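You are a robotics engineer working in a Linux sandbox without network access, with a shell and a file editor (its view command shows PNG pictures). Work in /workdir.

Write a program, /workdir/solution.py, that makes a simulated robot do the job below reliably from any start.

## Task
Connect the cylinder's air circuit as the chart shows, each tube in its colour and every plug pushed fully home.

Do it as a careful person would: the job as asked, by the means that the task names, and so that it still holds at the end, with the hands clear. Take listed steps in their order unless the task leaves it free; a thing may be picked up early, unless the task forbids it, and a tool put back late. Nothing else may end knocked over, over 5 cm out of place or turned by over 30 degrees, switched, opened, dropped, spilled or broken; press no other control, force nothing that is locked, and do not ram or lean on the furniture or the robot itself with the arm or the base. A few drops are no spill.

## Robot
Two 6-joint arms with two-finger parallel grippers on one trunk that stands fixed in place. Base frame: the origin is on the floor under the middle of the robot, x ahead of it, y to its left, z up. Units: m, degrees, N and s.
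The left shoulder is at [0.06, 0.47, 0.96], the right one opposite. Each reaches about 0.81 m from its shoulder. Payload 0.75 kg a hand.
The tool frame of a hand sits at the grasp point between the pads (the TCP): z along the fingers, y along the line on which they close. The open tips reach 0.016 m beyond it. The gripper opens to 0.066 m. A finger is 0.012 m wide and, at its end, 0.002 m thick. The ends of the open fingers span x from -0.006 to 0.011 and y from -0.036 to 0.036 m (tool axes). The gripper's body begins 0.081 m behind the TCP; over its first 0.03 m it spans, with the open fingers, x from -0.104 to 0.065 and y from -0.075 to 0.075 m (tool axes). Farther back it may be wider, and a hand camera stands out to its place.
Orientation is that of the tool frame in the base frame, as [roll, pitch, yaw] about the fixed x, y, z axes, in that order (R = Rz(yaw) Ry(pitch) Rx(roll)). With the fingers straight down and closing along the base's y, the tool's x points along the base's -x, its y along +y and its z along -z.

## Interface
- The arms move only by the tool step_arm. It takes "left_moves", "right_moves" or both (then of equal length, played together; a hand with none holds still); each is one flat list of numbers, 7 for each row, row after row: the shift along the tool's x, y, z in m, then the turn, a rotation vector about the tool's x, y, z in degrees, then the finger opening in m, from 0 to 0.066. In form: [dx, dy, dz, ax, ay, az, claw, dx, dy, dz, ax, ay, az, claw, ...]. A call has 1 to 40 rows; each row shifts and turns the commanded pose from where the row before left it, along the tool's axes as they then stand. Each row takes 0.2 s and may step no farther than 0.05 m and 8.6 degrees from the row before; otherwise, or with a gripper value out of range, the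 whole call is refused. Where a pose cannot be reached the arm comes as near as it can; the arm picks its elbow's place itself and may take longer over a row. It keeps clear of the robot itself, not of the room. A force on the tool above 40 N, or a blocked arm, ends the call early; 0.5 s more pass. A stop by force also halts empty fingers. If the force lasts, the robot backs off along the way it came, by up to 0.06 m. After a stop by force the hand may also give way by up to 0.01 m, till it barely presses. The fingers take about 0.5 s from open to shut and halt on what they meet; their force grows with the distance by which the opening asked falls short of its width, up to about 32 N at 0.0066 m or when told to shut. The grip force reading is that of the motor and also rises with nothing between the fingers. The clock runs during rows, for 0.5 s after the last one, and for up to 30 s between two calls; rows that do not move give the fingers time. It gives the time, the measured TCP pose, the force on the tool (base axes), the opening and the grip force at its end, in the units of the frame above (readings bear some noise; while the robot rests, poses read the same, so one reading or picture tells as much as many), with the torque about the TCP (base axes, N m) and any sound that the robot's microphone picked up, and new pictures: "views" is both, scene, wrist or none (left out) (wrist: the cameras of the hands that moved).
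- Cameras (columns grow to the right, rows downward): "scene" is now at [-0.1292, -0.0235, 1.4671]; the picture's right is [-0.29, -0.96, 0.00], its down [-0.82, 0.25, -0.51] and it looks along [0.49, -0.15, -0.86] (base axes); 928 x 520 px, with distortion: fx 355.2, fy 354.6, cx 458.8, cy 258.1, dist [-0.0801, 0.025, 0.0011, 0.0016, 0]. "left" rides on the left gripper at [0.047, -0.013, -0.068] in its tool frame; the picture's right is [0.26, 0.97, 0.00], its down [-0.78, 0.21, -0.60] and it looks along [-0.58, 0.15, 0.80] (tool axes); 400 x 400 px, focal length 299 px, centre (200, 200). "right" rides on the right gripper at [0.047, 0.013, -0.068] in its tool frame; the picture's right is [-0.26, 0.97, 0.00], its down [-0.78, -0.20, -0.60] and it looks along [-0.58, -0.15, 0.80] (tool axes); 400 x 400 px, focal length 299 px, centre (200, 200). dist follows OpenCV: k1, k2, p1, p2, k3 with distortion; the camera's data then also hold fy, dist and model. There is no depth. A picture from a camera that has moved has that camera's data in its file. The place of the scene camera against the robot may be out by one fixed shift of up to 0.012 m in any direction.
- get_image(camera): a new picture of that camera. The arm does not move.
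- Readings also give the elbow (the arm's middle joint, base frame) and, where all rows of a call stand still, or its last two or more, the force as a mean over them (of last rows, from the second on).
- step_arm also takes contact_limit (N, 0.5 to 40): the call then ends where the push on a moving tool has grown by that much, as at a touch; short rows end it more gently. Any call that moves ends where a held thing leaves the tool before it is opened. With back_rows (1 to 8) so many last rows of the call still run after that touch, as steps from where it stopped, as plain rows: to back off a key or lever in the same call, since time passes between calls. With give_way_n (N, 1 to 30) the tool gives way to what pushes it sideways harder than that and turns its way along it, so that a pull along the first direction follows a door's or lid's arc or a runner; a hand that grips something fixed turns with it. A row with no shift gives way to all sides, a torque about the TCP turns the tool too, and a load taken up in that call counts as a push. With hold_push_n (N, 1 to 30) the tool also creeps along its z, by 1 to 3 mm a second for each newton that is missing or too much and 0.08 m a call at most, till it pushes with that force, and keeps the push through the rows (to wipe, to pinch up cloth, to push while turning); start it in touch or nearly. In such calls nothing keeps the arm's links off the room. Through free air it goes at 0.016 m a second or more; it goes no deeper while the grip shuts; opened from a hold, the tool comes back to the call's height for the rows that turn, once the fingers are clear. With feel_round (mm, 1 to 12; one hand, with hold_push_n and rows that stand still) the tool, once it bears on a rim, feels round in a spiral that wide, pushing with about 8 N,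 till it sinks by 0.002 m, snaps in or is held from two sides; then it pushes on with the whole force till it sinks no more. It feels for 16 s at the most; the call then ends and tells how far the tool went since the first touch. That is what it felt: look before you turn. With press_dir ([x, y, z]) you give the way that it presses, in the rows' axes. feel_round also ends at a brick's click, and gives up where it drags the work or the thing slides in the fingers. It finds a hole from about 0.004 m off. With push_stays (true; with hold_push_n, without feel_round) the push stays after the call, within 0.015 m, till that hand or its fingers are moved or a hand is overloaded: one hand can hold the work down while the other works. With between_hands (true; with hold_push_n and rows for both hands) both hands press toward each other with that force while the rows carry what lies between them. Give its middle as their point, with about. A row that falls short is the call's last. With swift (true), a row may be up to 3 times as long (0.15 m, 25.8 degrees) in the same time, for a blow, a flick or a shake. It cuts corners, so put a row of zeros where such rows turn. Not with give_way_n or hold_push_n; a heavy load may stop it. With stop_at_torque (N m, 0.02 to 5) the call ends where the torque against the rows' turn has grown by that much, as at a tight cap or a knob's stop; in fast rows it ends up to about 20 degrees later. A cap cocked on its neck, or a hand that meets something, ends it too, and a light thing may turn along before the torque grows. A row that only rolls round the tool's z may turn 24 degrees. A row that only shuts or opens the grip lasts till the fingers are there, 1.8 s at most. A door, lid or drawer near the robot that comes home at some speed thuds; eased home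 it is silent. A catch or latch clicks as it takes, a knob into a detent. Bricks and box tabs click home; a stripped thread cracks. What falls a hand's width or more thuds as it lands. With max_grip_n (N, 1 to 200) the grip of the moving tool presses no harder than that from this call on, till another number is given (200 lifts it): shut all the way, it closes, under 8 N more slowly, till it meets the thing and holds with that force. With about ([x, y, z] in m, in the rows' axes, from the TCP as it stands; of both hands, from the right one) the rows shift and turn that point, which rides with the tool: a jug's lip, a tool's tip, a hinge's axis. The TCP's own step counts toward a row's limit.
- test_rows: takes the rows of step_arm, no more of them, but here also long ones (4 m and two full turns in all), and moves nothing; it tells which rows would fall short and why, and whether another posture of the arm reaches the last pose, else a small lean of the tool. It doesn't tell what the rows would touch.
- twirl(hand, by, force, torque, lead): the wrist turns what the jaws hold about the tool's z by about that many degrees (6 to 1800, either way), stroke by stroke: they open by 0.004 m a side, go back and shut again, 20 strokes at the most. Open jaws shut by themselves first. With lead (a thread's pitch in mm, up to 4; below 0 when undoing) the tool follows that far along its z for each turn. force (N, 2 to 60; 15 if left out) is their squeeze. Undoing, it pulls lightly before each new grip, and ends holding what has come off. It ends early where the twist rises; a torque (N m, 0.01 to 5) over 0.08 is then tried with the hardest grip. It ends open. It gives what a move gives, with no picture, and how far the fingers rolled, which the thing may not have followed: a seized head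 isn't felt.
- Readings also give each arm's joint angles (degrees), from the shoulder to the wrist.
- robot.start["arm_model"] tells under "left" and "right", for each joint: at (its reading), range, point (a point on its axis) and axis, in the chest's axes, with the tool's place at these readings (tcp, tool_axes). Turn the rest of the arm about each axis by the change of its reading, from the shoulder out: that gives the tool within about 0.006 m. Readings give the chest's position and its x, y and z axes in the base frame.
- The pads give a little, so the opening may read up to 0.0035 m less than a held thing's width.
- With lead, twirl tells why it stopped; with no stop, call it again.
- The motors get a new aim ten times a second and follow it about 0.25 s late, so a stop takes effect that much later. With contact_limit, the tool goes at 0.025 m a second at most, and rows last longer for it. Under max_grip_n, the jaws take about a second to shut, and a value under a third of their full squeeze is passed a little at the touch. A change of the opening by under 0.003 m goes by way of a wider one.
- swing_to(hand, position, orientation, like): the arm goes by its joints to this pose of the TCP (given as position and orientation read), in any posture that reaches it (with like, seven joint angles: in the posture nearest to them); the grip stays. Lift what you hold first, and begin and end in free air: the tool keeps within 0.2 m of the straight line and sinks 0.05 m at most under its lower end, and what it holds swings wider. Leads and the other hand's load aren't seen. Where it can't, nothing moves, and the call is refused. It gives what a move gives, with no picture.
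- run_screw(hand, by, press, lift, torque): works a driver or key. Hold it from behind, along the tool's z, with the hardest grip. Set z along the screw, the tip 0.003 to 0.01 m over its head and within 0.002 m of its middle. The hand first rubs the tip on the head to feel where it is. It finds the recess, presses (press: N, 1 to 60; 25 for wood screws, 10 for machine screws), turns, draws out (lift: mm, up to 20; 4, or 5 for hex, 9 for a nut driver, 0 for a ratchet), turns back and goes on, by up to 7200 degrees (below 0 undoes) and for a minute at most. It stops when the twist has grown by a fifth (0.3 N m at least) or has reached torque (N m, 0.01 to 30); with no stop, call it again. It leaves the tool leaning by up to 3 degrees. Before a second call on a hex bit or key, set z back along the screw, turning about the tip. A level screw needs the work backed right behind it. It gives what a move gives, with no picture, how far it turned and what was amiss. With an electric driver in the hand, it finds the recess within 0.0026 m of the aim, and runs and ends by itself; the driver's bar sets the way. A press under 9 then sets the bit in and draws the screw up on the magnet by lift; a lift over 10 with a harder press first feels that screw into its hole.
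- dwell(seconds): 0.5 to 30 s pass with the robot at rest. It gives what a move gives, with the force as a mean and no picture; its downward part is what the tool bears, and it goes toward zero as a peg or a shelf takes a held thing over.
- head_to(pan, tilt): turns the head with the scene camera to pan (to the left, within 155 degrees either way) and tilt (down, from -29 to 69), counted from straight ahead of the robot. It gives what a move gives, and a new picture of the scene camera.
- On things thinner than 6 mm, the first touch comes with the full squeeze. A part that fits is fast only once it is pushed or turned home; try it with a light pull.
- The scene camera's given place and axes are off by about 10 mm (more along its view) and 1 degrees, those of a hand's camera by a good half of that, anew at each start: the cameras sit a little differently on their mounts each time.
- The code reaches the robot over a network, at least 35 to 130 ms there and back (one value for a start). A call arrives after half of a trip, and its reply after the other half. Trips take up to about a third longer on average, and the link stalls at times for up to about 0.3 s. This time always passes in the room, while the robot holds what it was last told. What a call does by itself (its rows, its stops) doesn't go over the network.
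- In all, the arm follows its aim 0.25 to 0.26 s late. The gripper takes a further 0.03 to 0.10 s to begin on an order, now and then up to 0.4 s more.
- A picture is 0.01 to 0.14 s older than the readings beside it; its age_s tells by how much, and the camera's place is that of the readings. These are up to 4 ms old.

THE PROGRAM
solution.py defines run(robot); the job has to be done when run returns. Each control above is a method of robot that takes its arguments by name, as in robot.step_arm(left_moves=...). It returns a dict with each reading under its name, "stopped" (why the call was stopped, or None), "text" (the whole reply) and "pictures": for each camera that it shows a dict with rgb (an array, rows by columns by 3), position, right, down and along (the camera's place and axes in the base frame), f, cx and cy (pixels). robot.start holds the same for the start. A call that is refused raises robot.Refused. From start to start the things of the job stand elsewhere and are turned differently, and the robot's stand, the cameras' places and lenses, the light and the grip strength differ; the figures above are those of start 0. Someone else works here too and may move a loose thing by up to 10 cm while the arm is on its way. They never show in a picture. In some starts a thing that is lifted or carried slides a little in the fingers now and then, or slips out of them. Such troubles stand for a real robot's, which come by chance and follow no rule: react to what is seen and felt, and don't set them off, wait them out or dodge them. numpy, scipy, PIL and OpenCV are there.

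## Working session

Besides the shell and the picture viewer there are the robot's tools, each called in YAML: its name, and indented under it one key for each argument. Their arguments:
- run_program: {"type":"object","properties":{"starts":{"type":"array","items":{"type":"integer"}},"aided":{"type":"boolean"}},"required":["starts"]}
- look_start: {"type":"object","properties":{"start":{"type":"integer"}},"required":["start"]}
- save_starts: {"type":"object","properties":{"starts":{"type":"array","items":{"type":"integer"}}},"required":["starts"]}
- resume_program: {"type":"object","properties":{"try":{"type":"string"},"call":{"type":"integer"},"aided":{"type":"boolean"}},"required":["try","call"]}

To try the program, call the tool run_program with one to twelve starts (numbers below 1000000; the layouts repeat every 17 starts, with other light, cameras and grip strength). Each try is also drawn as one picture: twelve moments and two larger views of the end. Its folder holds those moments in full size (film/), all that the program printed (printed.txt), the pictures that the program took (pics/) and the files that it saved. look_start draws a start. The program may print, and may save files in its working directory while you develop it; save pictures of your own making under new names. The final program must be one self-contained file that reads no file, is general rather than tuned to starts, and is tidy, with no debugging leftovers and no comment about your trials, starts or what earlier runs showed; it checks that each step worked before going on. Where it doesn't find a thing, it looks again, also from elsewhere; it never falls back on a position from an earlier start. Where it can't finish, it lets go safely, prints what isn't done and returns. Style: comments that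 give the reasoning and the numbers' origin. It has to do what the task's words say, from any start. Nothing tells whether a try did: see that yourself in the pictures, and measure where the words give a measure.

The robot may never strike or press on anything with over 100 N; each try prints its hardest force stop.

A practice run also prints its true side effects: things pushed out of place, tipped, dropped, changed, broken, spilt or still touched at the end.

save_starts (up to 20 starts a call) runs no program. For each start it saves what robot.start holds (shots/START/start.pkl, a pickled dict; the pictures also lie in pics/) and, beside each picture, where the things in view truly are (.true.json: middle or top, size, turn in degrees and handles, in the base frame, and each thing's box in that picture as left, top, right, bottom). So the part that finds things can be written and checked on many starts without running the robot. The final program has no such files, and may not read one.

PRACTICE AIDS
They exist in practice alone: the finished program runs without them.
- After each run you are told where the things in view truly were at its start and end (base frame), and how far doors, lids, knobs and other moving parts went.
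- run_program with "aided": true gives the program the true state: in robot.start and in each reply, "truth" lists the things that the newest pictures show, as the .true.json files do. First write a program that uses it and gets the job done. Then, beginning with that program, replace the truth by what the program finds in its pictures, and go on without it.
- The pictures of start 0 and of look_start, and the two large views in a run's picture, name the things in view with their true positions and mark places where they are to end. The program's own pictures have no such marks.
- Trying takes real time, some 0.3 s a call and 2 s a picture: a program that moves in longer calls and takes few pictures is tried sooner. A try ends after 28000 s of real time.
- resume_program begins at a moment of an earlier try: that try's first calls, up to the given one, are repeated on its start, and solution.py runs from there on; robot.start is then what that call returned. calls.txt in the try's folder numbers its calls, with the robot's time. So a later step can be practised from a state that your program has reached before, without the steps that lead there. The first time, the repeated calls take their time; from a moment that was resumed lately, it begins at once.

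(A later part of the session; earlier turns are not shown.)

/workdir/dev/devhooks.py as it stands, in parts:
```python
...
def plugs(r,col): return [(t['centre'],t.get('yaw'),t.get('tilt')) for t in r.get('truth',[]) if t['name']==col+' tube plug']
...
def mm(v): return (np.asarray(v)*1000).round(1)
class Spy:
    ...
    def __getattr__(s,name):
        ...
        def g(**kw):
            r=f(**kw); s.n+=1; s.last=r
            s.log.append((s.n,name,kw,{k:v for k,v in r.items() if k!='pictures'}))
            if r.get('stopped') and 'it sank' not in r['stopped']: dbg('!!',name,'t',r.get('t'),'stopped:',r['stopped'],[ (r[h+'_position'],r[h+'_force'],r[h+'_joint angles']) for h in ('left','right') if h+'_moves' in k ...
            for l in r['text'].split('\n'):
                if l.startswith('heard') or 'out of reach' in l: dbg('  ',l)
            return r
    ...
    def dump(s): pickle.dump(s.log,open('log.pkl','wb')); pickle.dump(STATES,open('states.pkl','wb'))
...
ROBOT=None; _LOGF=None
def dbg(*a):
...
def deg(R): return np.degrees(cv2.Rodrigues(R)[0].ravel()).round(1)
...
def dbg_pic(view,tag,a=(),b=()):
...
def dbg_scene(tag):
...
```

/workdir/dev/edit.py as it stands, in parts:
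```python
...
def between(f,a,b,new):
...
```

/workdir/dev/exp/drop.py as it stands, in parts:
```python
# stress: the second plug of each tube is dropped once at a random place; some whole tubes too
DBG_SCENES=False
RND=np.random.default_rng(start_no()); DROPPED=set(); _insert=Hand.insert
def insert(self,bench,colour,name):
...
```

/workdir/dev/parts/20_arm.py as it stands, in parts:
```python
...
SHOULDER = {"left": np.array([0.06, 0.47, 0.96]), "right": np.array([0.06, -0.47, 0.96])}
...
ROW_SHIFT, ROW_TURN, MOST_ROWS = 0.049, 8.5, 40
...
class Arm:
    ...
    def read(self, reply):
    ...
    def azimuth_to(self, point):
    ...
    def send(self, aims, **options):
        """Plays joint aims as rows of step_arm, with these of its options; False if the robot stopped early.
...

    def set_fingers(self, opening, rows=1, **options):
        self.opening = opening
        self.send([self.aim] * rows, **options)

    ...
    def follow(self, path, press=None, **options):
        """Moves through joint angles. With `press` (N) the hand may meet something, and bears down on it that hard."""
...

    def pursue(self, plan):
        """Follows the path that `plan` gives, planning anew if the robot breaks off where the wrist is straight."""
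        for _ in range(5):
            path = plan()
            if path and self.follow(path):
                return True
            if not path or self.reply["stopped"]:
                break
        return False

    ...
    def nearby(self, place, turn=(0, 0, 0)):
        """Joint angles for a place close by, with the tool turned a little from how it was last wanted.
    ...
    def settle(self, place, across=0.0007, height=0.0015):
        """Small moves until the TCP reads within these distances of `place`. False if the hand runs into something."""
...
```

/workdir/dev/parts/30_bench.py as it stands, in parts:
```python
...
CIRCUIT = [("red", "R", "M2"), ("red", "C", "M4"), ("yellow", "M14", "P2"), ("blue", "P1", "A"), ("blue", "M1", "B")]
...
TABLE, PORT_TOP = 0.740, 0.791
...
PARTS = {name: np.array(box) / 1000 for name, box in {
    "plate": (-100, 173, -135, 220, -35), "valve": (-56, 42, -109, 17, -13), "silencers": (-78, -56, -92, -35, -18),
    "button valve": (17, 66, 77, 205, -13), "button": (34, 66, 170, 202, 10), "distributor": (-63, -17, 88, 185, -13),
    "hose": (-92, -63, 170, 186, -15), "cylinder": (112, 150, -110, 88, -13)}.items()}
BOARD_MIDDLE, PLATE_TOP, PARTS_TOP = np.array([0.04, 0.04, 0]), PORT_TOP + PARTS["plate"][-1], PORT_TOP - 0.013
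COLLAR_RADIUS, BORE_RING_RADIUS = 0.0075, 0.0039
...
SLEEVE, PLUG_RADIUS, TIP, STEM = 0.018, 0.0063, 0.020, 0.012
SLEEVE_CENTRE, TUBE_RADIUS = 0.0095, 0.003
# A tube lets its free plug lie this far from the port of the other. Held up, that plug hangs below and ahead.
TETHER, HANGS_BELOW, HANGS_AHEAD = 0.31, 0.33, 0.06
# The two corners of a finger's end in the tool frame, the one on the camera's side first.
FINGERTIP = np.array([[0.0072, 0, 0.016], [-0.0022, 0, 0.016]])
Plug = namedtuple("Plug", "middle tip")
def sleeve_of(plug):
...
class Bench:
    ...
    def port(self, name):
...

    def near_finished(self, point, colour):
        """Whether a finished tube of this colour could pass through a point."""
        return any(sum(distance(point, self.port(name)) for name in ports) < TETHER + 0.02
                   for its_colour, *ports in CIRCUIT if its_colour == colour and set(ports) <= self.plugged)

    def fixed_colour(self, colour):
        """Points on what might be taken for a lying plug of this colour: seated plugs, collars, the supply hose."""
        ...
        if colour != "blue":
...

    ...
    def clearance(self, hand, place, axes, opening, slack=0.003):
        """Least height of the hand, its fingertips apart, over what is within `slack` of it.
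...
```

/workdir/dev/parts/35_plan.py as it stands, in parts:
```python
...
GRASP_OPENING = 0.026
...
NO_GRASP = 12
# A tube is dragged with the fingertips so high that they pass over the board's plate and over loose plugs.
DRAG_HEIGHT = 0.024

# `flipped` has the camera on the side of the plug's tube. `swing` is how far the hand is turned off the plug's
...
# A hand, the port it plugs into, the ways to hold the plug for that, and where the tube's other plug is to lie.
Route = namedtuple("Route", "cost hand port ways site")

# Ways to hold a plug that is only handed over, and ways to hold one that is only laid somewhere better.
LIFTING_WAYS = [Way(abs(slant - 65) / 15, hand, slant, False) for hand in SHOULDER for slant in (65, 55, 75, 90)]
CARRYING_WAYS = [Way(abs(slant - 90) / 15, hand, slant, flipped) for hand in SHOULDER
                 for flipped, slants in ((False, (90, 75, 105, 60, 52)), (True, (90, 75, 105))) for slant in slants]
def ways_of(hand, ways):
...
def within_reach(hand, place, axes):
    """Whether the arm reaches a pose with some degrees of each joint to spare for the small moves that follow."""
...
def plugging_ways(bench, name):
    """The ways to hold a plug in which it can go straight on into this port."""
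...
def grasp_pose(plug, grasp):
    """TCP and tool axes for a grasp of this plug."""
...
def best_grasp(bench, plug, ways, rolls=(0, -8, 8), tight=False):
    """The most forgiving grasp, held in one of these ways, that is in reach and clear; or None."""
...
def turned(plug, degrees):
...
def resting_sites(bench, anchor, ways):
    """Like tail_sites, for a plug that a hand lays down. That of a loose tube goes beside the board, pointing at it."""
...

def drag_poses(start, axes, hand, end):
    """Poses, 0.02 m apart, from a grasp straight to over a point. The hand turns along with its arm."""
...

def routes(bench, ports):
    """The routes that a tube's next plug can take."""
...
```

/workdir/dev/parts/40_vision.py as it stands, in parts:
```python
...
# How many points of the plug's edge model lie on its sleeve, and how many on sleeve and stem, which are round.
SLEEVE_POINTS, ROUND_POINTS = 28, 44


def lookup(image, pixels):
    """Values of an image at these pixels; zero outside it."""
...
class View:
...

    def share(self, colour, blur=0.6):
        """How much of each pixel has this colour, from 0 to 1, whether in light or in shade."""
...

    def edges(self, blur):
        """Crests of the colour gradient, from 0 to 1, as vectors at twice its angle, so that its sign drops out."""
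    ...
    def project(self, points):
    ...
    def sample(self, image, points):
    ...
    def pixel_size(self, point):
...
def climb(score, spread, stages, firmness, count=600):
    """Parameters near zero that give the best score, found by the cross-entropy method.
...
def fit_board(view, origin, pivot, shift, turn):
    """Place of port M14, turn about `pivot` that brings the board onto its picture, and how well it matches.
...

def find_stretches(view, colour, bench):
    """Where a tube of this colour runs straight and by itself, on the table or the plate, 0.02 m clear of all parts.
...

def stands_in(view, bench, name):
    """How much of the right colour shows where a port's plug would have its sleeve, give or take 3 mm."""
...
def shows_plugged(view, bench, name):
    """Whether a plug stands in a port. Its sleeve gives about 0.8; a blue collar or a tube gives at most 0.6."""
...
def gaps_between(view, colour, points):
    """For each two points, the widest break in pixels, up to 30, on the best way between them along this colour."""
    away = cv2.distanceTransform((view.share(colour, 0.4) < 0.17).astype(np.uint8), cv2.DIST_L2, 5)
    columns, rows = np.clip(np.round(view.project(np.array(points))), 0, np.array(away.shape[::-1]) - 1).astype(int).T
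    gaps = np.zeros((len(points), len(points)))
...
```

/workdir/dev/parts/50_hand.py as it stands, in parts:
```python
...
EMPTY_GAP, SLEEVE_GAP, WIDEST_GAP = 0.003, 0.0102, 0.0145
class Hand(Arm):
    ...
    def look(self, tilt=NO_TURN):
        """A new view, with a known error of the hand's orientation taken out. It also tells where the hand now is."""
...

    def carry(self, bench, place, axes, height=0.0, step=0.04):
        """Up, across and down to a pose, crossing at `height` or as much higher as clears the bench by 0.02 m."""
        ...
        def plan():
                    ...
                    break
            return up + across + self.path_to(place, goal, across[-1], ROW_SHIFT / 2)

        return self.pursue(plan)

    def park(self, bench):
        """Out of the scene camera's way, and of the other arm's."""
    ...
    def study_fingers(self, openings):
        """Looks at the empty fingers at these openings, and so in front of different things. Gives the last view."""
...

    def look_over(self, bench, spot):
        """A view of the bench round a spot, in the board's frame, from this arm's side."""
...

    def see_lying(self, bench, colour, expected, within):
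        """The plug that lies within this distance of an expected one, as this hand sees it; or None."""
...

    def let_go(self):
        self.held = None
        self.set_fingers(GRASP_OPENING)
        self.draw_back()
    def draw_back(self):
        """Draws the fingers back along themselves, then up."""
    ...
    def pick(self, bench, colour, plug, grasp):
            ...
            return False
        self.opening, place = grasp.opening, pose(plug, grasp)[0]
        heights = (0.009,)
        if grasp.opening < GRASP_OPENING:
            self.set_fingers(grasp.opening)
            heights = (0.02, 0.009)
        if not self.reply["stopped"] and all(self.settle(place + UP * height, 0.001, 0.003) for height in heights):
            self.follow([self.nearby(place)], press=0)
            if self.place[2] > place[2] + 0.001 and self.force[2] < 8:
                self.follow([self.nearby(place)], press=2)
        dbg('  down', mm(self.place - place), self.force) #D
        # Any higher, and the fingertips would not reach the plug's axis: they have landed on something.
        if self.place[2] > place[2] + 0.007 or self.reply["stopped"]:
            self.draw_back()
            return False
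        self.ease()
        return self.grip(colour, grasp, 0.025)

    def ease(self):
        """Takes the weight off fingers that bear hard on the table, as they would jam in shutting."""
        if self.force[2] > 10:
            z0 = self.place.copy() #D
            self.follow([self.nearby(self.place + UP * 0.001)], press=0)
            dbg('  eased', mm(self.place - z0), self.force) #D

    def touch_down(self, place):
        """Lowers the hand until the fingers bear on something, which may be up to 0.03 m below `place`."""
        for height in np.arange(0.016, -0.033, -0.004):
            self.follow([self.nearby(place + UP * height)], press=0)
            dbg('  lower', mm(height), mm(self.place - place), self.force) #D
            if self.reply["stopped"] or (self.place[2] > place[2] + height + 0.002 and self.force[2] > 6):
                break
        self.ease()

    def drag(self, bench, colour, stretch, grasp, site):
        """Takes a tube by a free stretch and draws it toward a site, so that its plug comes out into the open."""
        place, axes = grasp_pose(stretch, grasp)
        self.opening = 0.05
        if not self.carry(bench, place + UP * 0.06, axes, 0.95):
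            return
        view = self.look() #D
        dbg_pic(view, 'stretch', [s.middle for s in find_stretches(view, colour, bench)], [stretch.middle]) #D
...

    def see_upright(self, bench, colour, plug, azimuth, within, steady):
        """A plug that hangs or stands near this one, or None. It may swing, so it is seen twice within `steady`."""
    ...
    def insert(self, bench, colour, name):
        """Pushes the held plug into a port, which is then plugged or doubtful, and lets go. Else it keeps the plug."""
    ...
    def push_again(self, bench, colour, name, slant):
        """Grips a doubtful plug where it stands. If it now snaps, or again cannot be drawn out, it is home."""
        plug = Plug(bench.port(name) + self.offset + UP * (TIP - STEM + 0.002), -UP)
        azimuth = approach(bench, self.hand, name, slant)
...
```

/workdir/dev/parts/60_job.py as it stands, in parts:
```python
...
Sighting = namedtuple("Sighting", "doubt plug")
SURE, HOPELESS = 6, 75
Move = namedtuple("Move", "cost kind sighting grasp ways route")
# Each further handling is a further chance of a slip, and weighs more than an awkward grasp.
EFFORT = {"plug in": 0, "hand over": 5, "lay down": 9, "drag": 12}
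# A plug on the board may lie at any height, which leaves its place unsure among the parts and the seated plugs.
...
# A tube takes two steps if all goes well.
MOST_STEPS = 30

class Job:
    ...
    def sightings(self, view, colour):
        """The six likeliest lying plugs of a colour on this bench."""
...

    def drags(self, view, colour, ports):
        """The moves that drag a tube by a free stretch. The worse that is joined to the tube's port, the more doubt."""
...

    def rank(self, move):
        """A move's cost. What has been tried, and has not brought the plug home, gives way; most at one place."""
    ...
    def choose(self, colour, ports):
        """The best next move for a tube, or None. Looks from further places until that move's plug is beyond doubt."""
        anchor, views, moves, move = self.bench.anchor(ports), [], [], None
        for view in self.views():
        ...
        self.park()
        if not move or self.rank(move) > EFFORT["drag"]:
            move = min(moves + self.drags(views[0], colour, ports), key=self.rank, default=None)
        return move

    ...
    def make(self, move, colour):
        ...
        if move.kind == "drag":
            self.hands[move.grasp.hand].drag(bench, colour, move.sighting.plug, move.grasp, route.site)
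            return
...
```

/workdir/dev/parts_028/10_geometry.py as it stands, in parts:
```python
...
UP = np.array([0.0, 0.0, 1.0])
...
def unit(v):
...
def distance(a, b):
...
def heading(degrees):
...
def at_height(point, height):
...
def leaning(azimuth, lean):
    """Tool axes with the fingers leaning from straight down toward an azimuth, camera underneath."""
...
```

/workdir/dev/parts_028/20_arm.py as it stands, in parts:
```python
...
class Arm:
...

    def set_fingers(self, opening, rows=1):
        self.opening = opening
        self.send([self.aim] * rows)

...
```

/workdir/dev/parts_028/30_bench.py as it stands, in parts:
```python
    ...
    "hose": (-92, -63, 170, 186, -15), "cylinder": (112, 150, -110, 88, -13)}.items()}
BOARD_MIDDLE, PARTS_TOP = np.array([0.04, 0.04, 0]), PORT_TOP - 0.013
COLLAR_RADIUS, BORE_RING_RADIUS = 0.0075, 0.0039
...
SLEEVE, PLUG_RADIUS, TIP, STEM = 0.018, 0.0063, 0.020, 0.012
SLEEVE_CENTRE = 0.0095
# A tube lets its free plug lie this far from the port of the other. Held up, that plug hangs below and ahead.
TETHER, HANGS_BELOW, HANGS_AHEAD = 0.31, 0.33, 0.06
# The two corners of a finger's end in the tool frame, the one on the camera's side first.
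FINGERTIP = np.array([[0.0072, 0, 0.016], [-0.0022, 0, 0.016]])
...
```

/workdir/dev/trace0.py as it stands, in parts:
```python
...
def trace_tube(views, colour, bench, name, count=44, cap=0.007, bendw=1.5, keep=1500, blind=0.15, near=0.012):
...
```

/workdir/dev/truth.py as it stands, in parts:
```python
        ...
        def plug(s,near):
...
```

View /tmp/m.png

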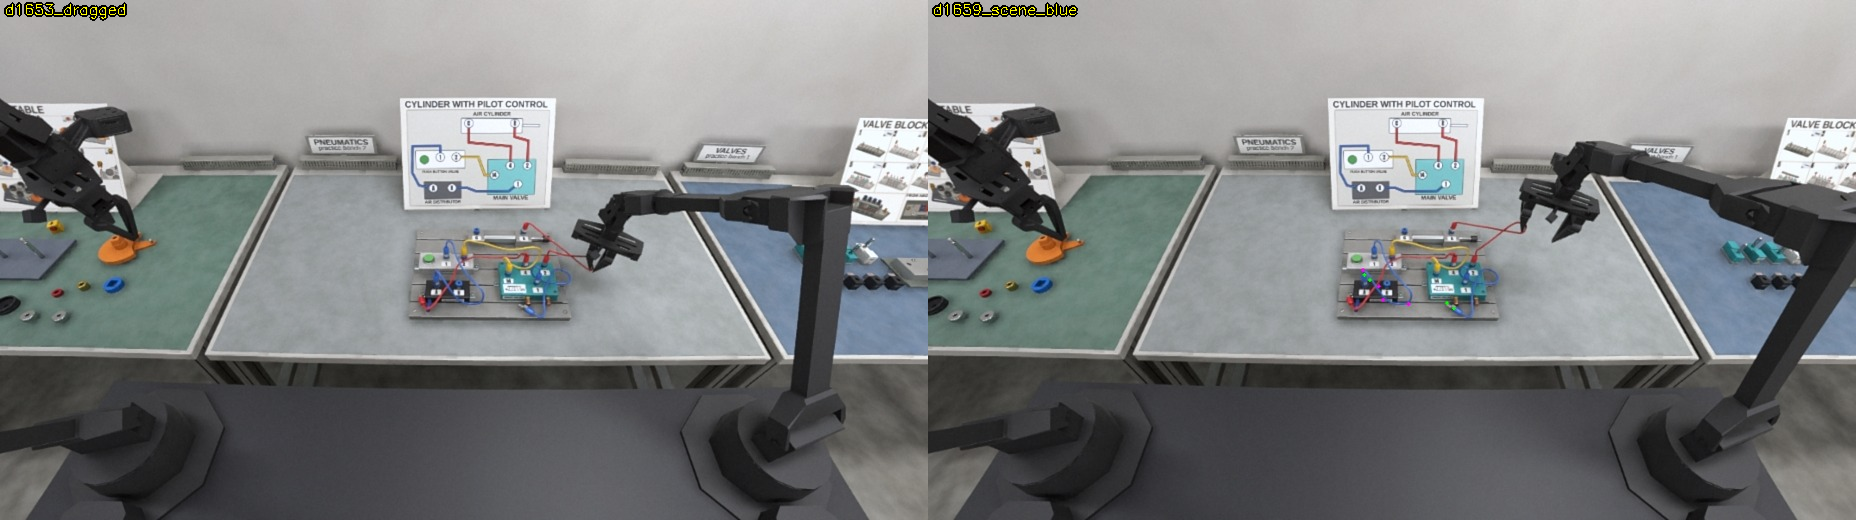

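```bash
cd /workdir; cp -r dev/parts dev/parts_029; python3 - <<'E'
import sys; sys.path.insert(0,'dev'); from edit import *
sub('30_bench.py','''SLEEVE_CENTRE, TUBE_RADIUS = 0.0095, 0.003
# A tube lets its free plug lie this far from the port of the other. Held up, that plug hangs below and ahead.
TETHER, HANGS_BELOW, HANGS_AHEAD = 0.31, 0.33, 0.06
''','''SLEEVE_CENTRE = 0.0095
# A tube's length, and how far from one plug's port it lets the other lie. Held up, that one hangs below and ahead.
TUBE_LENGTH, TETHER, HANGS_BELOW, HANGS_AHEAD = 0.39, 0.31, 0.33, 0.06
''')
sub('30_bench.py','BOARD_MIDDLE, PLATE_TOP, PARTS_TOP = np.array([0.04, 0.04, 0]), PORT_TOP + PARTS["plate"][-1], PORT_TOP - 0.013','BOARD_MIDDLE, PARTS_TOP = np.array([0.04, 0.04, 0]), PORT_TOP - 0.013')
between('30_bench.py','    def near_finished','    def fixed_colour','''    def seated(self, name):
        """A plug that is home in this port."""
        return Plug(self.port(name) + UP * (TIP - STEM), -UP)

''')
sub('35_plan.py','''# A tube is dragged with the fingertips so high that they pass over the board's plate and over loose plugs.
DRAG_HEIGHT = 0.024
''','')
sub('35_plan.py','''Route = namedtuple("Route", "cost hand port ways site")
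''','''Route = namedtuple("Route", "cost hand port ways site")
# Points along the stretch by which a tube is taken, and the poses through which it is then dragged.
Drag = namedtuple("Drag", "stretch poses")
''')
between('35_plan.py','def drag_poses','def routes','''def grip_on_tube(bench, stretch):
    """A plug whose grasp takes this stretch of tube, 5 mm deeper than by a sleeve if there is room below."""
    middle = len(stretch) // 2
    height = max(stretch[middle, 2] - 0.005, bench.height(stretch[middle]) + PLUG_RADIUS)
    return Plug(at_height(stretch[middle], height), unit(stretch[middle + 2] - stretch[middle - 2]))


def drag_poses(bench, anchor, length, grip, grasp, site):
    """Poses that lift a tube, gripped at `length` from its first plug, and lower it toward a site; or None.

    If that plug is seated at `anchor`, they leave the tube slack: its bends there and at the fingers take up length.
    """
    def tethered(point):
        if not anchor:
            return point
        root = sleeve_of(bench.seated(anchor))
        return root + (point - root) * min(1, (0.85 * length - 0.02) / distance(point, root))

    end = tethered(site.middle)
    start, start_axes = grasp_pose(grip, grasp)
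    place, axes = grasp_pose(Plug(at_height(end, bench.height(end, 0.02) + 0.02), site.tip), grasp._replace(swing=0))
    # So high that what hangs from the fingers clears the seated plugs.
    lift = UP * (max(TUBE_LENGTH - length, 0 if anchor else length) + 0.08)
    poses = [(tethered(start + lift), start_axes), (tethered(place + lift), axes), (place, axes)]
    possible = all(within_reach(grasp.hand, *pose) and bench.clearance(grasp.hand, *pose, GRASP_OPENING) > 0.006
                   for pose in poses)
    return poses if possible else None


def best_drag(bench, anchor, length, stretch, hand, sites):
    """Cost, grasp and poses for dragging a tube by this stretch toward one of these sites; or None."""
    grip = grip_on_tube(bench, stretch)
    ends = sorted(((cost / 2 + abs(turn) / 20, turned(site, turn)) for cost, site in sites[:12]
                   for turn in (0, -25, 25, -50, 50)), key=lambda pair: pair[0])
    grasps = [best_grasp(bench, grip, [way], rolls=(0,)) for way in ways_of(hand, CARRYING_WAYS)]
    for grasp, (cost, site) in product(sorted(filter(None, grasps))[:3], ends):
        if poses := drag_poses(bench, anchor, length, grip, grasp, site):
            return grasp.cost + cost, grasp, poses
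    return None


''')
sub('40_vision.py','''SLEEVE_POINTS, ROUND_POINTS = 28, 44
''','''SLEEVE_POINTS, ROUND_POINTS = 28, 44
# A tube is traced in steps of about half the radius of its sharpest bend.
TRACE_STEP = 0.008
''')
sub('40_vision.py','''    def share(self, colour, blur=0.6):''','''    def fill_in(self, other):
        """Takes over from a second view, from the same place, what the black fingers hide in this one."""
        hidden = other.light > self.light
        self.rgb = np.where(hidden[..., None], other.rgb, self.rgb) #D
        self.light = np.maximum(self.light, other.light)
        self.tint = {colour: np.where(hidden, other.tint[colour], tint) for colour, tint in self.tint.items()}

    def share(self, colour, blur=0.6):''')
sub('40_vision.py','''    def edges(self, blur):''','''    def away_from(self, colour):
        """How many pixels each lies from one of this colour. From afar, a tube gives a share of only about 0.3."""
        return cv2.distanceTransform((self.share(colour, 0.4) < 0.17).astype(np.uint8), cv2.DIST_L2, 5)

    def edges(self, blur):''')
sub('40_vision.py','''    away = cv2.distanceTransform((view.share(colour, 0.4) < 0.17).astype(np.uint8), cv2.DIST_L2, 5)
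''','''    away = view.away_from(colour)
''')
between('40_vision.py','def find_stretches','def stands_in','''def trace_tube(views, colour, bench, plug):
    """The course of the tube that leaves a plug, up to 0.04 m from its end, and how badly each point fits the views.

    Many courses are drawn on step by step, and those are kept that bend least and keep to the colour in all views.
    """
    aways = [view.away_from(colour) for view in views]
    lights = [cv2.GaussianBlur(view.light, (0, 0), 1) for view in views]

    def misses(points):
        """Each view that shows a point counts up to 1, at 7 mm off the colour. It takes two to fix a point."""
        total, seen = 0, 0
        for view, away, light in zip(views, aways, lights):
            pixels = view.project(points)
            shown = lookup(light, pixels) > 50
            total, seen = total + shown * np.minimum(lookup(away, pixels) * view.pixel_size(points) / 0.007, 1), seen + shown
        return total + 0.4 * np.maximum(2 - seen, 0) ** 2

    random, tries, kept = np.random.default_rng(0), 24, 1500
    courses, costs = (plug.middle - np.outer([SLEEVE - TRACE_STEP, SLEEVE], plug.tip))[None], np.zeros(1)
    for _ in range(int((TUBE_LENGTH - 0.04) / TRACE_STEP)):
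        before = unit(courses[:, -1] - courses[:, -2])[:, None]
        ahead = unit(before + random.normal(0, 0.3, (len(courses), tries, 3)))
        points = courses[:, -1:] + ahead * TRACE_STEP
        costs = (costs[:, None] + misses(points) + 1.5 * ((ahead - before) ** 2).sum(2)).ravel()
        best = np.argsort(costs)[:8 * kept]
        courses, costs = courses[best // tries], costs[best]
        points, ahead = points.reshape(-1, 3)[best], ahead.reshape(-1, 3)[best]
        # A tube neither enters the bench nor runs back along itself.
        costs += 2 * (points[:, 2] < bench.height(points) - 0.003)
        costs += 0.7 * (np.linalg.norm(courses[:, :-2] - points[:, None], axis=2) < 0.012).any(1)
        # Of the courses that end within 3 mm and head the same way, only the best goes on.
        order = np.argsort(costs)
        firsts = np.unique(np.round(np.c_[points / 0.003, ahead * 1.5])[order], axis=0, return_index=True)[1]
        best = order[np.sort(firsts)[:kept]]
        courses, costs = np.concatenate([courses[best], points[best, None]], 1), costs[best]
    return courses[0, 1:], misses(courses[0, 1:])


def fit_stretch(views, colour, stretch):
    """The shift that lays a stretch of tube on its colour in these views, and how well it then matches."""
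    blurs = [0.007] * 4 + [0.004] * 5 + [0.002] * 8
    shares = {blur: [view.shares([colour], blur, stretch.mean(0))[colour] for view in views] for blur in set(blurs)}

    def score(shifts, blur):
        points = stretch + shifts[:, None]
        return np.mean([view.sample(share, points) for view, share in zip(views, shares[blur])], (0, 2))

    shift = climb(score, np.full(3, 0.012), blurs, 0.01, 1200)
    return shift, score(shift[None], blurs[-1])[0]


''')
sub('20_arm.py','''    def set_fingers(self, opening, rows=1, **options):
        self.opening = opening
        self.send([self.aim] * rows, **options)''','''    def set_fingers(self, opening, rows=1):
        self.opening = opening
        self.send([self.aim] * rows)''')
sub('20_arm.py','def pursue(self, plan):','def pursue(self, plan, **options):')
sub('20_arm.py','if path and self.follow(path):','if path and self.follow(path, **options):')
sub('50_hand.py','def carry(self, bench, place, axes, height=0.0, step=0.04):','def carry(self, bench, place, axes, height=0.0, step=0.04, **options):')
sub('50_hand.py','''across[-1], ROW_SHIFT / 2)

        return self.pursue(plan)''','''across[-1], ROW_SHIFT / 2)

        return self.pursue(plan, **options)''')
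between('50_hand.py','    def look_over','    def see_lying','''    def look_over(self, bench, spot, back=0.16, above=0.18, lean=5):
        """A view of the bench round a spot, in the board's frame, from this arm's side."""
        azimuth = self.azimuth_to(spot)
        self.carry(bench, spot - heading(azimuth) * back + UP * above, leaning(azimuth, lean))
        view = self.look(self.tilt)
        view.place = view.place - self.offset
        return view

    def look_round(self, bench, spot):
        """Like look_over, but from so high that the whole board shows, by which the view is then made exact."""
        view = self.look_over(bench, spot, 0.22, 0.28, 3)
        view.fill_in(self.study_fingers((0.0,)))
        self.park(bench)
        origin, turn, _ = fit_board(view, bench.origin, view.place, 0.012, 2)
        dbg('  round', mm(origin - bench.origin), deg(turn), '%.2f' % _) #D
        view.place, view.axes = view.place + bench.origin - origin, turn.T @ view.axes
        return view

''')
between('50_hand.py','        self.opening, place = grasp.opening, pose(plug, grasp)[0]','    def see_upright','''        self.opening, place = grasp.opening, pose(plug, grasp)[0]
        heights = (0.009,)
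        if grasp.opening < GRASP_OPENING:
            self.set_fingers(grasp.opening)
            heights = (0.02, 0.009)
        return self.reach_down(place, [UP * height for height in heights]) and self.grip(colour, grasp, 0.025)

    def reach_down(self, place, stops):
        """Lowers the open fingers round a thing, by way of these stops off `place`. If they miss, draws back."""
        if not self.reply["stopped"] and all(self.settle(place + stop, 0.001, 0.003) for stop in stops):
            self.follow([self.nearby(place)], press=0)
            if self.place[2] > place[2] + 0.001 and self.force[2] < 8:
                self.follow([self.nearby(place)], press=2)
        dbg('  down', mm(self.place - place), self.force) #D
        # Any higher, and the fingertips would not reach the thing's axis: they have landed on something.
        if self.place[2] > place[2] + 0.007 or self.reply["stopped"]:
            self.draw_back()
            return False
        # Fingers that bear hard on the table would jam in shutting.
        if self.force[2] > 10:
            self.follow([self.nearby(self.place + UP * 0.001)], press=0)
        return True

    def drag(self, bench, colour, grasp, drag):
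        """Takes a tube by a free stretch and carries that off, so that its plug comes out into the open."""
        place, axes = grasp_pose(grip_on_tube(bench, drag.stretch), grasp)
        self.opening, views = 0.05, []
        # Two looks, from either side, show how high the tube runs as well as where.
        for aside in (-0.02, 0.02):
            if not self.carry(bench, place + axes @ [0, aside, -0.06], axes, 0 if views else 0.98):
                return
            views.append(self.look())
        shift, match = fit_stretch(views, colour, drag.stretch + self.offset)
        dbg('  stretch', mm(shift), '%.2f' % match) #D
        dbg_pic(views[0], 'stretchA', drag.stretch + self.offset + shift, drag.stretch + self.offset); dbg_pic(views[1], 'stretchB', drag.stretch + self.offset + shift, drag.stretch + self.offset) #D
        self.opening = GRASP_OPENING
        # A tube that is found matches about 0.7.
        if match < 0.35 or not self.reach_down(place + self.offset + shift, np.outer([-0.04, -0.012], axes[:, 2])):
            return
        self.set_fingers(0.0)
        dbg('  shut', self.gap) #D
        for pose in drag.poses:
            # Friction alone changes the force by up to 25 N; more means that the plug is caught.
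            if self.gap < EMPTY_GAP or not self.carry(bench, *pose, press=0, contact_limit=30):
                break
            dbg('  dragged', self.gap, mm(self.place - pose[0]), self.force) #D
            dbg_scene('dragged') #D
        self.let_go()

''')
sub('50_hand.py','''        plug = Plug(bench.port(name) + self.offset + UP * (TIP - STEM + 0.002), -UP)''','''        plug = Plug(bench.seated(name).middle + self.offset + UP * 0.002, -UP)''')
sub('50_hand.py','''    def let_go(self):
''','''    def let_go(self):
        """Opens the fingers, no wider than for a grasp, and draws them back."""
''')
sub('60_job.py','Move = namedtuple("Move", "cost kind sighting grasp ways route")','Move = namedtuple("Move", "cost kind sighting grasp ways route drag", defaults=(None,))')
sub('60_job.py','"drag": 12}','"drag": 10}')
sub('60_job.py','MOST_STEPS = 30','MOST_STEPS = 40')
between('60_job.py','    def drags','    def rank','''    def drags(self, view, colour, ports, plug):
        """The moves that take the tube of this plug by a free stretch, the nearer to its other plug the better."""
        bench, anchor, found = self.bench, self.bench.anchor(ports), []
        spot = at_height(plug.middle + bench.origin + BOARD_MIDDLE, 2 * PORT_TOP) / 2
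        views = [view] + [hand.look_round(bench, spot) for hand in self.hands.values()]
        course, misses = trace_tube(views, colour, bench, plug)
        # A finger that gets into the loop of a finished tube may tear it out.
        finished = [trace_tube(views, its_colour, bench, bench.seated(its_ports[0]))[0]
                    for its_colour, *its_ports in CIRCUIT if set(its_ports) <= bench.plugged]
        dbg_trace(views, bench, colour, plug, course, misses, finished) #D
        for route in sorted(routes(bench, ports))[:1]:
            sites = resting_sites(bench, anchor, plugging_ways(bench, route.port))
            # Gripped within 0.12 m of a seated plug, a tube could hardly be moved.
            for i, hand in product(range(int(0.12 / TRACE_STEP), len(course) - 3, 3), SHOULDER):
                near, length = slice(i - 3, i + 4), i * TRACE_STEP
                room = np.linalg.norm(np.concatenate([course[:i - 5], course[i + 6:], *finished]) - course[i], axis=1)
                doubt = misses[near].sum() * 2 + 600 * max(0.03 - room.min(), 0) + 15 * (TUBE_LENGTH - length)
                if doubt < 15 and (plan := best_drag(bench, anchor, length, course[near], hand, sites)):
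                    cost, grasp, poses = plan
                    seen, drag = Sighting(doubt, grip_on_tube(bench, course[near])), Drag(course[near], poses)
                    found.append(Move(EFFORT["drag"] + doubt + cost, "drag", seen, grasp, CARRYING_WAYS, route, drag))
                    dbg('  option', i, hand, 'miss %.1f room %d cost %.1f' % (misses[near].sum(), room.min() * 1000, found[-1].cost)) #D
        return found

''')
sub('60_job.py','''        if not move or self.rank(move) > EFFORT["drag"]:
            move = min(moves + self.drags(views[0], colour, ports), key=self.rank, default=None)
        return move''','''        if move and self.rank(move) < EFFORT["drag"] + 3:
            return move
        # The tube can be traced from its seated plug, or from one that is seen lying, unless it is in at both ends.
        known = [bench.seated(anchor)] if anchor else [seen.plug for seen in self.sightings(views[0], colour) if seen.doubt < SURE]
        if known and not any(shows_plugged(views[0], bench, name) for name in set(ports) - bench.plugged):
            moves += self.drags(views[0], colour, ports, known[len(self.tried) % len(known)])
        return min(moves, key=self.rank, default=None)''')
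sub('60_job.py','''        anchor, views, moves, move = self.bench.anchor(ports), [], [], None''','''        bench, anchor, views, moves, move = self.bench, self.bench.anchor(ports), [], [], None''')
sub('60_job.py','''.drag(bench, colour, move.sighting.plug, move.grasp, route.site)''','''.drag(bench, colour, move.grasp, move.drag)''')
s=open('dev/devhooks.py').read()
s=s.replace('DBG_SCENES=False\n','''def dbg_trace(views,bench,colour,plug,course,misses,finished):
    P=[np.array(t['centre']) for t in ROBOT.truth_scene if t['name']==colour+' tube plug']
    dbg('  trace miss %.1f'%misses.sum(),'end',mm(course[-1]-bench.origin),'to true plug',mm(min([distance(p,course[-1]) for p in P],default=0)))
    ims=[]
    for v in views:
        im=np.ascontiguousarray(np.clip(v.rgb,0,255).astype(np.uint8)[...,::-1]); k=2 if im.shape[1]>500 else 1
        im=cv2.resize(im,None,fx=k,fy=k,interpolation=cv2.INTER_CUBIC)
        for pts,col in[(course,(0,255,0))]+[(f,(255,255,0)) for f in finished]:
            for u in v.project(pts):
                if np.all(np.abs(u)<5000): cv2.circle(im,tuple(np.round(((u+.5)*k-.5)*8).astype(int)),9,col,-1,cv2.LINE_AA,3)
        ims.append(im[280:680,620:1220] if k==2 else im)
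    cv2.imwrite('d%03d_trace.jpg'%ROBOT.n,np.hstack(ims),[1,92])
    pickle.dump(dict(views=[dict(place=v.place,axes=v.axes,focal=v.focal,centre=v.centre,distortion=v.distortion,png=cv2.imencode('.png',np.clip(v.rgb,0,255).astype(np.uint8))[1]) for v in views],bench=(bench.origin,bench.chart,bench.chart_yaw,bench.plugged),colour=colour,plug=tuple(plug),truth=P),open('t%04d.pkl'%ROBOT.n,'wb'))
DBG_SCENES=False
''',1)
s=s.replace("s.n+=1; s.last=r\n","s.n+=1; s.last=r\n            if kw.get('camera')=='scene': s.truth_scene=r.get('truth') or []\n")
open('dev/devhooks.py','w').write(s)
E
grep -n "TUBE_RADIUS\|PLATE_TOP\|DRAG_HEIGHT\|self.ease\|touch_down" dev/parts/*.py; dev/build.sh dev exp/drop.py; python3 dev/names.py; cat dev/seq.py
```

```text
undefined set() unused {'dbg_touch', '__getattr__', 'plugs', 'LOG', 'M14S', 'dbg_seated', 'said', 'dump_pics', 'snap'}
import glob,re,sys,collections
tot=collections.Counter()
for d in sorted(sum((glob.glob('/workdir/runs/%s_start*'%a) for a in sys.argv[1:]),[])):
    L=open(d+'/dbg.txt').read().split('\n'); idx=[i for i,l in enumerate(L) if l[3:].lstrip('0123456789').startswith((' MOVE',' RECHECK'))]+[len(L)]
    out=[]; 
    for i,j in zip(idx,idx[1:]):
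        seg=L[i:j]; T='\n'.join(seg); n=seg[0].split()[0]
        if 'RECHECK' in seg[0]: k='R'; port=seg[0].split()[2]
        else:
            m=re.search(r'MOVE (\w+) (plug in|hand over|lay down|drag) (\w+) (\w+)',seg[0]); k={'plug in':'p','hand over':'h','lay down':'l','drag':'d'}[m[2]]; port=m[4]
        if k=='d':
            g=re.search(r'dragged ([\d.]+)',T); r='+' if g and float(g[1])>0.003 else '~' if g else '0' if ' shut ' in T else '?'
        else: r='S' if 'heard: snap' in T else 'X' if 'DROP' in T else '+' if 'put down' in T else '0' if 'missed' in T else '^' if ' down [' in T else '-' if re.search(r'grasp \(',T) else 'n' if 'grasp None' in T else '?'
        tot[k+r]+=1; w=k+r+'P'*('heard: pop' in T)+'!'*('passed its limit' in T)+'E'*('EXC' in T)
        out.append(w+('%s@%s'%(port,n) if r=='X' else port if r=='S' else ''))
    o=[]
    for w in out:
        if o and o[-1][0]==w: o[-1][1]+=1
        else: o.append([w,1])
    print(d.split('start')[1],' '.join(w+('*%d'%c if c>1 else '') for w,c in o))
print(sorted(tot.items()))
```

run_program:
  starts: [108,114,129]
  aided: true

```text
start 108: the program ran to its end; ended at 2203 s after 1342 calls; force stops 0; side effects: none; picture: runs/030_start108/film.png
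truly, at the start (base frame, m): blue air tube middle [0.346, 0.346, 0.744]; blue tube plug middle [0.295, 0.247, 0.746], turned -15.0 degrees; blue tube plug middle [0.346, 0.233, 0.747], turned -11.0 degrees; blue air tube middle [0.53, -0.425, 0.743]; blue tube plug middle [0.488, -0.321, 0.746], turned 8.0 degrees; blue tube plug middle [0.54, -0.313, 0.746], turned 8.0 degrees; yellow air tube middle [0.39, -0.395, 0.743]; yellow tube plug middle [0.387, -0.283, 0.746], turned -12.0 degrees; yellow tube plug middle [0.438, -0.294, 0.746], turned -12.0 degrees; red air tube middle [0.481, 0.316, 0.743]; red tube plug middle [0.526, 0.213, 0.746], turned 36.0 degrees; red tube plug middle [0.567, 0.244, 0.746], turned 36.0 degrees; red air tube middle [0.387, 0.314, 0.744]; red tube plug middle [0.427, 0.206, 0.746], turned 29.0 degrees; red tube plug middle [0.466, 0.238, 0.746], turned 31.0 degrees; circuit chart middle [0.734, -0.16, 0.873], turned -88.0 degrees
truly, at the end (base frame, m): blue air tube middle [0.434, 0.038, 0.824]; blue tube plug middle [0.43, 0.07, 0.799], turned 97.0 degrees; blue tube plug middle [0.346, 0.09, 0.799], turned 151.0 degrees; blue air tube middle [0.384, -0.061, 0.826]; blue tube plug middle [0.355, -0.138, 0.799], turned 90.0 degrees; blue tube plug middle [0.346, 0.04, 0.799], turned 103.0 degrees; yellow air tube middle [0.391, -0.056, 0.818]; yellow tube plug middle [0.381, -0.074, 0.799], turned 95.0 degrees; yellow tube plug middle [0.431, 0.028, 0.799], turned -89.0 degrees; red air tube middle [0.461, -0.02, 0.805]; red tube plug middle [0.521, -0.005, 0.799], turned 161.0 degrees; red tube plug middle [0.407, -0.116, 0.799], turned -85.0 degrees; red air tube middle [0.458, -0.128, 0.801]; red tube plug middle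 [0.407, -0.162, 0.799], turned -147.0 degrees; red tube plug middle [0.521, -0.125, 0.799], turned 87.0 degrees

start 114: the program ran to its end; ended at 6487 s after 3634 calls; force stops 5, the hardest at 48 N; side effects: none; picture: runs/030_start114/film.png
truly, at the start (base frame, m): blue air tube middle [0.266, 0.315, 0.743]; blue tube plug middle [0.292, 0.206, 0.746], turned 27.0 degrees; blue tube plug middle [0.338, 0.229, 0.746], turned 27.0 degrees; blue air tube middle [0.455, -0.367, 0.743]; blue tube plug middle [0.472, -0.256, 0.746], turned -22.0 degrees; blue tube plug middle [0.52, -0.276, 0.746], turned -22.0 degrees; yellow air tube middle [0.263, -0.383, 0.743]; yellow tube plug middle [0.271, -0.271, 0.746], turned -17.0 degrees; yellow tube plug middle [0.321, -0.286, 0.746], turned -17.0 degrees; red air tube middle [0.528, 0.34, 0.743]; red tube plug middle [0.488, 0.236, 0.746], turned -8.0 degrees; red tube plug middle [0.539, 0.229, 0.746], turned -8.0 degrees; red air tube middle [0.42, 0.312, 0.743]; red tube plug middle [0.395, 0.203, 0.746], turned 0.0 degrees; red tube plug middle [0.447, 0.203, 0.746], turned 0.0 degrees; circuit chart middle [0.705, -0.016, 0.873], turned -84.0 degrees
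truly, at the end (base frame, m): blue air tube middle [0.428, 0.119, 0.803]; blue tube plug middle [0.346, 0.091, 0.8], turned 101.0 degrees; blue tube plug middle [0.431, 0.07, 0.8], turned 174.0 degrees; blue air tube middle [0.362, -0.22, 0.793]; blue tube plug middle [0.444, -0.207, 0.776], turned 119.0 degrees; blue tube plug middle [0.355, -0.138, 0.799], turned 82.0 degrees; yellow air tube middle [0.382, -0.154, 0.779]; yellow tube plug middle [0.365, -0.124, 0.788], turned 61.0 degrees; yellow tube plug middle [0.374, -0.011, 0.766], turned -98.0 degrees; red air tube middle [0.484, -0.044, 0.829]; red tube plug middle [0.521, -0.005, 0.799], turned 159.0 degrees; red tube plug middle [0.407, -0.116, 0.799], turned -91.0 degrees; red air tube middle [0.462, -0.16, 0.777]; red tube plug middle [0.405, -0.226, 0.756], turned -26.0 degrees; red tube plug middle [0.521, -0.125, 0.799], turned 70.0 degrees
Not done: the red tube between R and M2.
Not done: the yellow tube between M14 and P2.
Not done: the blue tube between M1 and B.

start 129: the program ran to its end; ended at 9882 s after 5385 calls; force stops 2, the hardest at 40 N; side effects: none; picture: runs/030_start129/film.png
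truly, at the start (base frame, m): blue air tube middle [0.463, 0.429, 0.743]; blue tube plug middle [0.394, 0.341, 0.746], turned -25.0 degrees; blue tube plug middle [0.441, 0.319, 0.746], turned -25.0 degrees; blue air tube middle [0.61, -0.325, 0.743]; blue tube plug middle [0.582, -0.216, 0.746], turned 1.0 degrees; blue tube plug middle [0.634, -0.215, 0.746], turned 1.0 degrees; yellow air tube middle [0.503, -0.306, 0.743]; yellow tube plug middle [0.457, -0.204, 0.746], turned 11.0 degrees; yellow tube plug middle [0.508, -0.195, 0.746], turned 11.0 degrees; red air tube middle [0.703, 0.443, 0.743]; red tube plug middle [0.632, 0.356, 0.746], turned -26.0 degrees; red tube plug middle [0.678, 0.333, 0.746], turned -26.0 degrees; red air tube middle [0.547, 0.441, 0.743]; red tube plug middle [0.521, 0.332, 0.746], turned 0.0 degrees; red tube plug middle [0.573, 0.332, 0.746], turned 0.0 degrees
truly, at the end (base frame, m): blue air tube middle [0.504, 0.15, 0.818]; blue tube plug middle [0.577, 0.09, 0.763], turned -57.0 degrees; blue tube plug middle [0.446, 0.14, 0.799], turned 168.0 degrees; blue air tube middle [0.572, 0.209, 0.782]; blue tube plug middle [0.626, 0.15, 0.763], turned 112.0 degrees; blue tube plug middle [0.531, 0.17, 0.799], turned -163.0 degrees; yellow air tube middle [0.51, 0.097, 0.775]; yellow tube plug middle [0.544, 0.007, 0.763], turned -63.0 degrees; yellow tube plug middle [0.531, 0.128, 0.799], turned -175.0 degrees; red air tube middle [0.621, 0.183, 0.777]; red tube plug middle [0.621, 0.095, 0.8], turned 179.0 degrees; red tube plug middle [0.746, 0.246, 0.748], turned 106.0 degrees; red air tube middle [0.591, -0.088, 0.79]; red tube plug middle [0.507, -0.062, 0.799], turned 95.0 degrees; red tube plug middle [0.621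, -0.025, 0.799], turned 60.0 degrees
Not done: the red tube between C and M4.
Not done: the yellow tube between M14 and P2.
Not done: the blue tube between P1 and A.
Not done: the blue tube between M1 and B.
```

```bash
cd /workdir; python3 dev/seq.py 030; grep -h "round\|trace miss\|MOVE.*drag\|stretch\|  shut\|dragged\|EXC" runs/030_start114/dbg.txt | cut -c1-150 | head -70; grep -c EXC runs/030*/dbg.txt
```

```text
108 hSR pXM2@101 d0 d? d0 l0 d0 l? p? d0 l+ pSM2 pSC pXM4@507 l+ pSM4 pSM14 pXP2@620 d0*3 l+ p- l? d0*3 l+ pSP2 p+ pSA pXP1@1093 pSP1 pSM1 pXB@1189 p^ R? l+ pSB
114 hSR pXM2@101 d0*3 l+ pSM2 pSC pXM4@312 p^! p^ d0*2 l0 d0 p? d0 p^ d0 p? d0 l0 l+ pSM4 pXM14@745 l0*3 l+ pSP2 pXM14@934 d0 ln p? l0 d0 l+ pSM14 pSP1 pXA@1199 l+ pSA pXM1@1268 pSM1 pXB@1321 d?*2 l0 l? d0*4 l? d? l+P! R?P! p0 p- l? p?*4 l?*3 l0 l? p? l?*2 p? l0 l? p? l?*2 p?*4 l? l0P l? p? l? d? p? R?*2 l? p? d?*3 d0 p? l0 d~ p?*4 p0 d0 l- d?*3 d0*2 l? d0 l? p? d?
129 hSR pXM2@97 pSM2 l+ pSC pXM4@204 l?*4 p?*2 l?*2 p? l? l- p?*5 l?*2 p?*4 l? p? l?*2 p? l?*3 p? ln p?*2 l? p?*2 hSP2 pXM14@1383 l+ l? p?*6 l+ l0 p? l0 d~! p? d0*2 p?*2 d0 l?*2 d0*2 d? l? d0*8 l? d0 l?*2 p? pXP1@2853 hSP1 pXA@2938 l+ l? d0*4 l0 l- d0 l? d? d0*2 l0 d+ d? p? d?*3 p? l^ d?*3 d0 l-*2 d?*5 l^ p? l? d? pSB pXM1@4160 d~ d0*2 d? l- d0*2 l? d?*2 d0*2 pn ln pn*2 d0 d? ln l- d0 d? ln d0*2 p? l? d? p? d0 d~! p? l0 l? d? l-*2 d0
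[('R?', 4), ('d+', 1), ('d0', 64), ('d?', 34), ('d~', 4), ('hS', 5), ('l+', 15), ('l-', 9), ('l0', 17), ('l?', 49), ('l^', 2), ('ln', 5), ('p+', 1), ('p-', 2), ('p0', 2), ('p?', 60), ('pS', 20), ('pX', 18), ('p^', 4), ('pn', 3)]
124   round [ 2.  -4.3  8.6] [-0.   1.9 -0.4] 0.60
131   round [ 13.1 -16.  -12.5] [-1.3 -1.3 -2.8] 0.69
131   trace miss 2.4 end [-59.9  14.7 -15.4] to true plug 24.2
131 MOVE red drag left M2 11.3 ('right', 90, False, 0, 0, 0, 0.026, 0.003) [-29.4  12.5  -6.7] None
135   stretch [  4.3 -12.1  -8. ] 0.41
140   shut 0.002
153   round [-0.9 -7.   8.5] [ 0.3  1.4 -0.3] 0.60
160   round [ 14.  -15.6 -10.3] [-1.5 -1.2 -2.7] 0.69
160   trace miss 7.8 end [-69.9  20.1 -19.4] to true plug 30.9
160 MOVE red drag left M2 12.0 ('right', 90, False, 0, 0, 0, 0.026, 0.003) [5.1 6.9 6.3] None
164   stretch [ 23.1 -20.5 -16.7] 0.46
170   shut 0.0022
183   round [-0.3 -3.5  7.8] [-0.1  1.4 -0.5] 0.59
190   round [ 11.1 -19.4 -17.4] [-0.9 -2.  -2.4] 0.70
190   trace miss 0.8 end [-70.9  17.7 -20. ] to true plug 30.9
190 MOVE red drag left M2 12.1 ('right', 90, False, -10, 0, 0, 0.026, 0.003) [-42.1  13.2  -6.7] None
194   stretch [10.  -9.1 -5.5] 0.47
200   shut 0.0018
213   round [-4.1  4.2  2. ] [-1.   0.4 -1. ] 0.61
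220   round [ 15.5 -18.8 -14.3] [-0.9 -1.1 -2.6] 0.68
220   trace miss 2.2 end [-56.8  13.1  -4.6] to true plug 30.9
349   round [-0.6  2.1  0.9] [-1.4  2.3 -1.3] 0.59
356   round [ 20.2 -15.4 -16.2] [-0.4 -0.7 -3. ] 0.64
356   trace miss 1.3 end [150.7 121.7  -2.9] to true plug 63.4
374   round [-0.1  4.9 -2.2] [-1.8  2.1 -1.5] 0.60
381   round [ 18.7 -16.  -14.7] [-0.6 -0.7 -3.1] 0.63
381   trace miss 0.9 end [146.7 125.6  -7.9] to true plug 64.4
381 MOVE red drag left M4 12.4 ('left', 90, False, 0, 0, 0, 0.026, 0.003) [166.7 109.    5.5] None
385   stretch [ -6.7  -0.1 -10.6] 0.51
394   shut 0.002
407   round [0.2 1.9 0.9] [-1.4  2.3 -1.5] 0.60
414   round [ 21.3 -14.3 -12.4] [-0.7 -0.3 -3.3] 0.64
414   trace miss 2.7 end [149.3 126.3 -18.4] to true plug 64.2
414 MOVE red drag left M4 14.1 ('left', 105, False, 0, 0, 0, 0.026, 0.003) [210.1  85.7  46.6] None
418   stretch [ -3.9   1.8 -19.3] 0.49
423   shut 0.0018
436   round [-2.3  3.4 -1. ] [-1.6  2.  -1.2] 0.59
443   round [ 23.6 -15.  -13.9] [-0.5 -0.1 -3.1] 0.63
443   trace miss 1.1 end [151.5 123.  -12.1] to true plug 65.6
471   round [-3.   4.1 -4.8] [-1.8  1.6 -1.3] 0.59
478   round [ 19.5 -14.7 -13.6] [-0.7 -0.6 -3.2] 0.63
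478   trace miss 1.4 end [140.9 127.  -11.5] to true plug 61.5
478 MOVE red drag left M4 11.9 ('left', 90, False, 0, 0, 0, 0.026, 0.003) [161.8 112.9   3.1] None
482   stretch [-3.3 -2.4 -8.2] 0.53
493   shut 0.002
517   round [-0.2  5.5 -4.9] [-1.8  1.8 -1.7] 0.60
524   round [ 19.8 -13.3 -12.4] [-0.9 -0.5 -3.2] 0.64
524   trace miss 1.9 end [146.1 126.8 -13.4] to true plug 64.1
524 MOVE red drag left M4 11.9 ('left', 90, False, 0, 0, 0, 0.026, 0.003) [165.1 110.6   1.7] None
528   stretch [-6.9  0.3 -5.1] 0.44
537   shut 0.0022
550   round [-2.1  4.6 -6. ] [-1.9  1.5 -1.6] 0.60
557   round [ 19.  -15.1 -15.9] [-0.5 -0.9 -3.1] 0.64
557   trace miss 1.3 end [154.3 121.1  -7.1] to true plug 64.4
575   round [-2.6  3.2 -4.4] [-1.7  1.6 -1.5] 0.59
582   round [ 19.5 -13.8 -11.9] [-0.9 -0.5 -3.2] 0.63
582   trace miss 1.8 end [137.2 127.1 -23.5] to true plug 55.8
582 MOVE red drag left M4 12.6 ('left', 90, False, 10, 0, 0, 0.026, 0.003) [158.1 118.1  -6.4] None
586   stretch [ 0.8  0.6 -5.8] 0.51
593   shut 0.0018
617   round [-1.4  5.  -3.4] [-1.8  1.9 -1.4] 0.59
624   round [ 20.6 -14.4 -13.6] [-0.6 -0.4 -3.2] 0.63
624   trace miss 1.6 end [139.7 123.9 -17. ] to true plug 58.4
624 MOVE red drag left M4 14.0 ('left', 105, False, 0, 0, 0, 0.026, 0.003) [206.1  85.1  46.1] None
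628   stretch [ -5.6   2.5 -24.8] 0.48
638   shut 0.0018
651   round [ 0.1  7.2 -7.2] [-2.2  1.7 -1.7] 0.60
658   round [ 21.3 -13.7 -12.4] [-0.8 -0.3 -3.2] 0.63
658   trace miss 1.7 end [136.3 122.5 -13.8] to true plug 56.0
687   round [ 1.1  7.7 -5.2] [-2.2  2.  -1.7] 0.60
runs/030_start108/dbg.txt:0
runs/030_start114/dbg.txt:0
runs/030_start129/dbg.txt:0
```

```bash
cd /workdir; echo drags; grep -h "  shut" runs/030*/dbg.txt | awk '{printf "%.1f\n",$3*1000}' | sort -n | uniq -c | tr '\n' ';'; echo; echo missed; grep -h "missed, gap" runs/02[3-9]*/dbg.txt runs/030*/dbg.txt | awk '{printf "%.1f\n",$4*1000}' | sort -n | uniq -c | tr '\n' ';'; echo; cd runs/030_start114; python3 - <<'E'
import cv2,numpy as np
rows=[]
for t,s in ((131,135),(381,385),(414,418)):
    rows.append(np.hstack([cv2.imread('d%03d_trace.jpg'%t),cv2.imread('d%03d_stretchA.jpg'%s),cv2.imread('d%03d_stretchB.jpg'%s)]))
cv2.imwrite('/tmp/m.png',cv2.resize(np.vstack(rows),None,fx=0.85,fy=0.85,interpolation=cv2.INTER_AREA))
E
```

```text
drags
      2 0.0;      1 0.4;      1 0.7;      2 0.9;      2 1.1;      3 1.3;      1 1.4;      1 1.5;      4 1.6;      9 1.8;      7 1.9;      5 2.0;     15 2.2;      1 2.5;      4 2.6;      5 2.9;      1 3.1;      2 3.2;      1 4.2;      1 14.8;      1 15.0;
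missed
     33 0.0;      1 1.7;      3 1.8;      2 2.0;      3 2.2;      2 2.3;      1 2.4;      2 2.6;      1 2.8;      1 4.8;      1 5.0;      1 5.5;      1 11.2;      1 11.4;      2 11.5;      3 11.6;      1 13.4;      1 19.5;      1 20.3;
```

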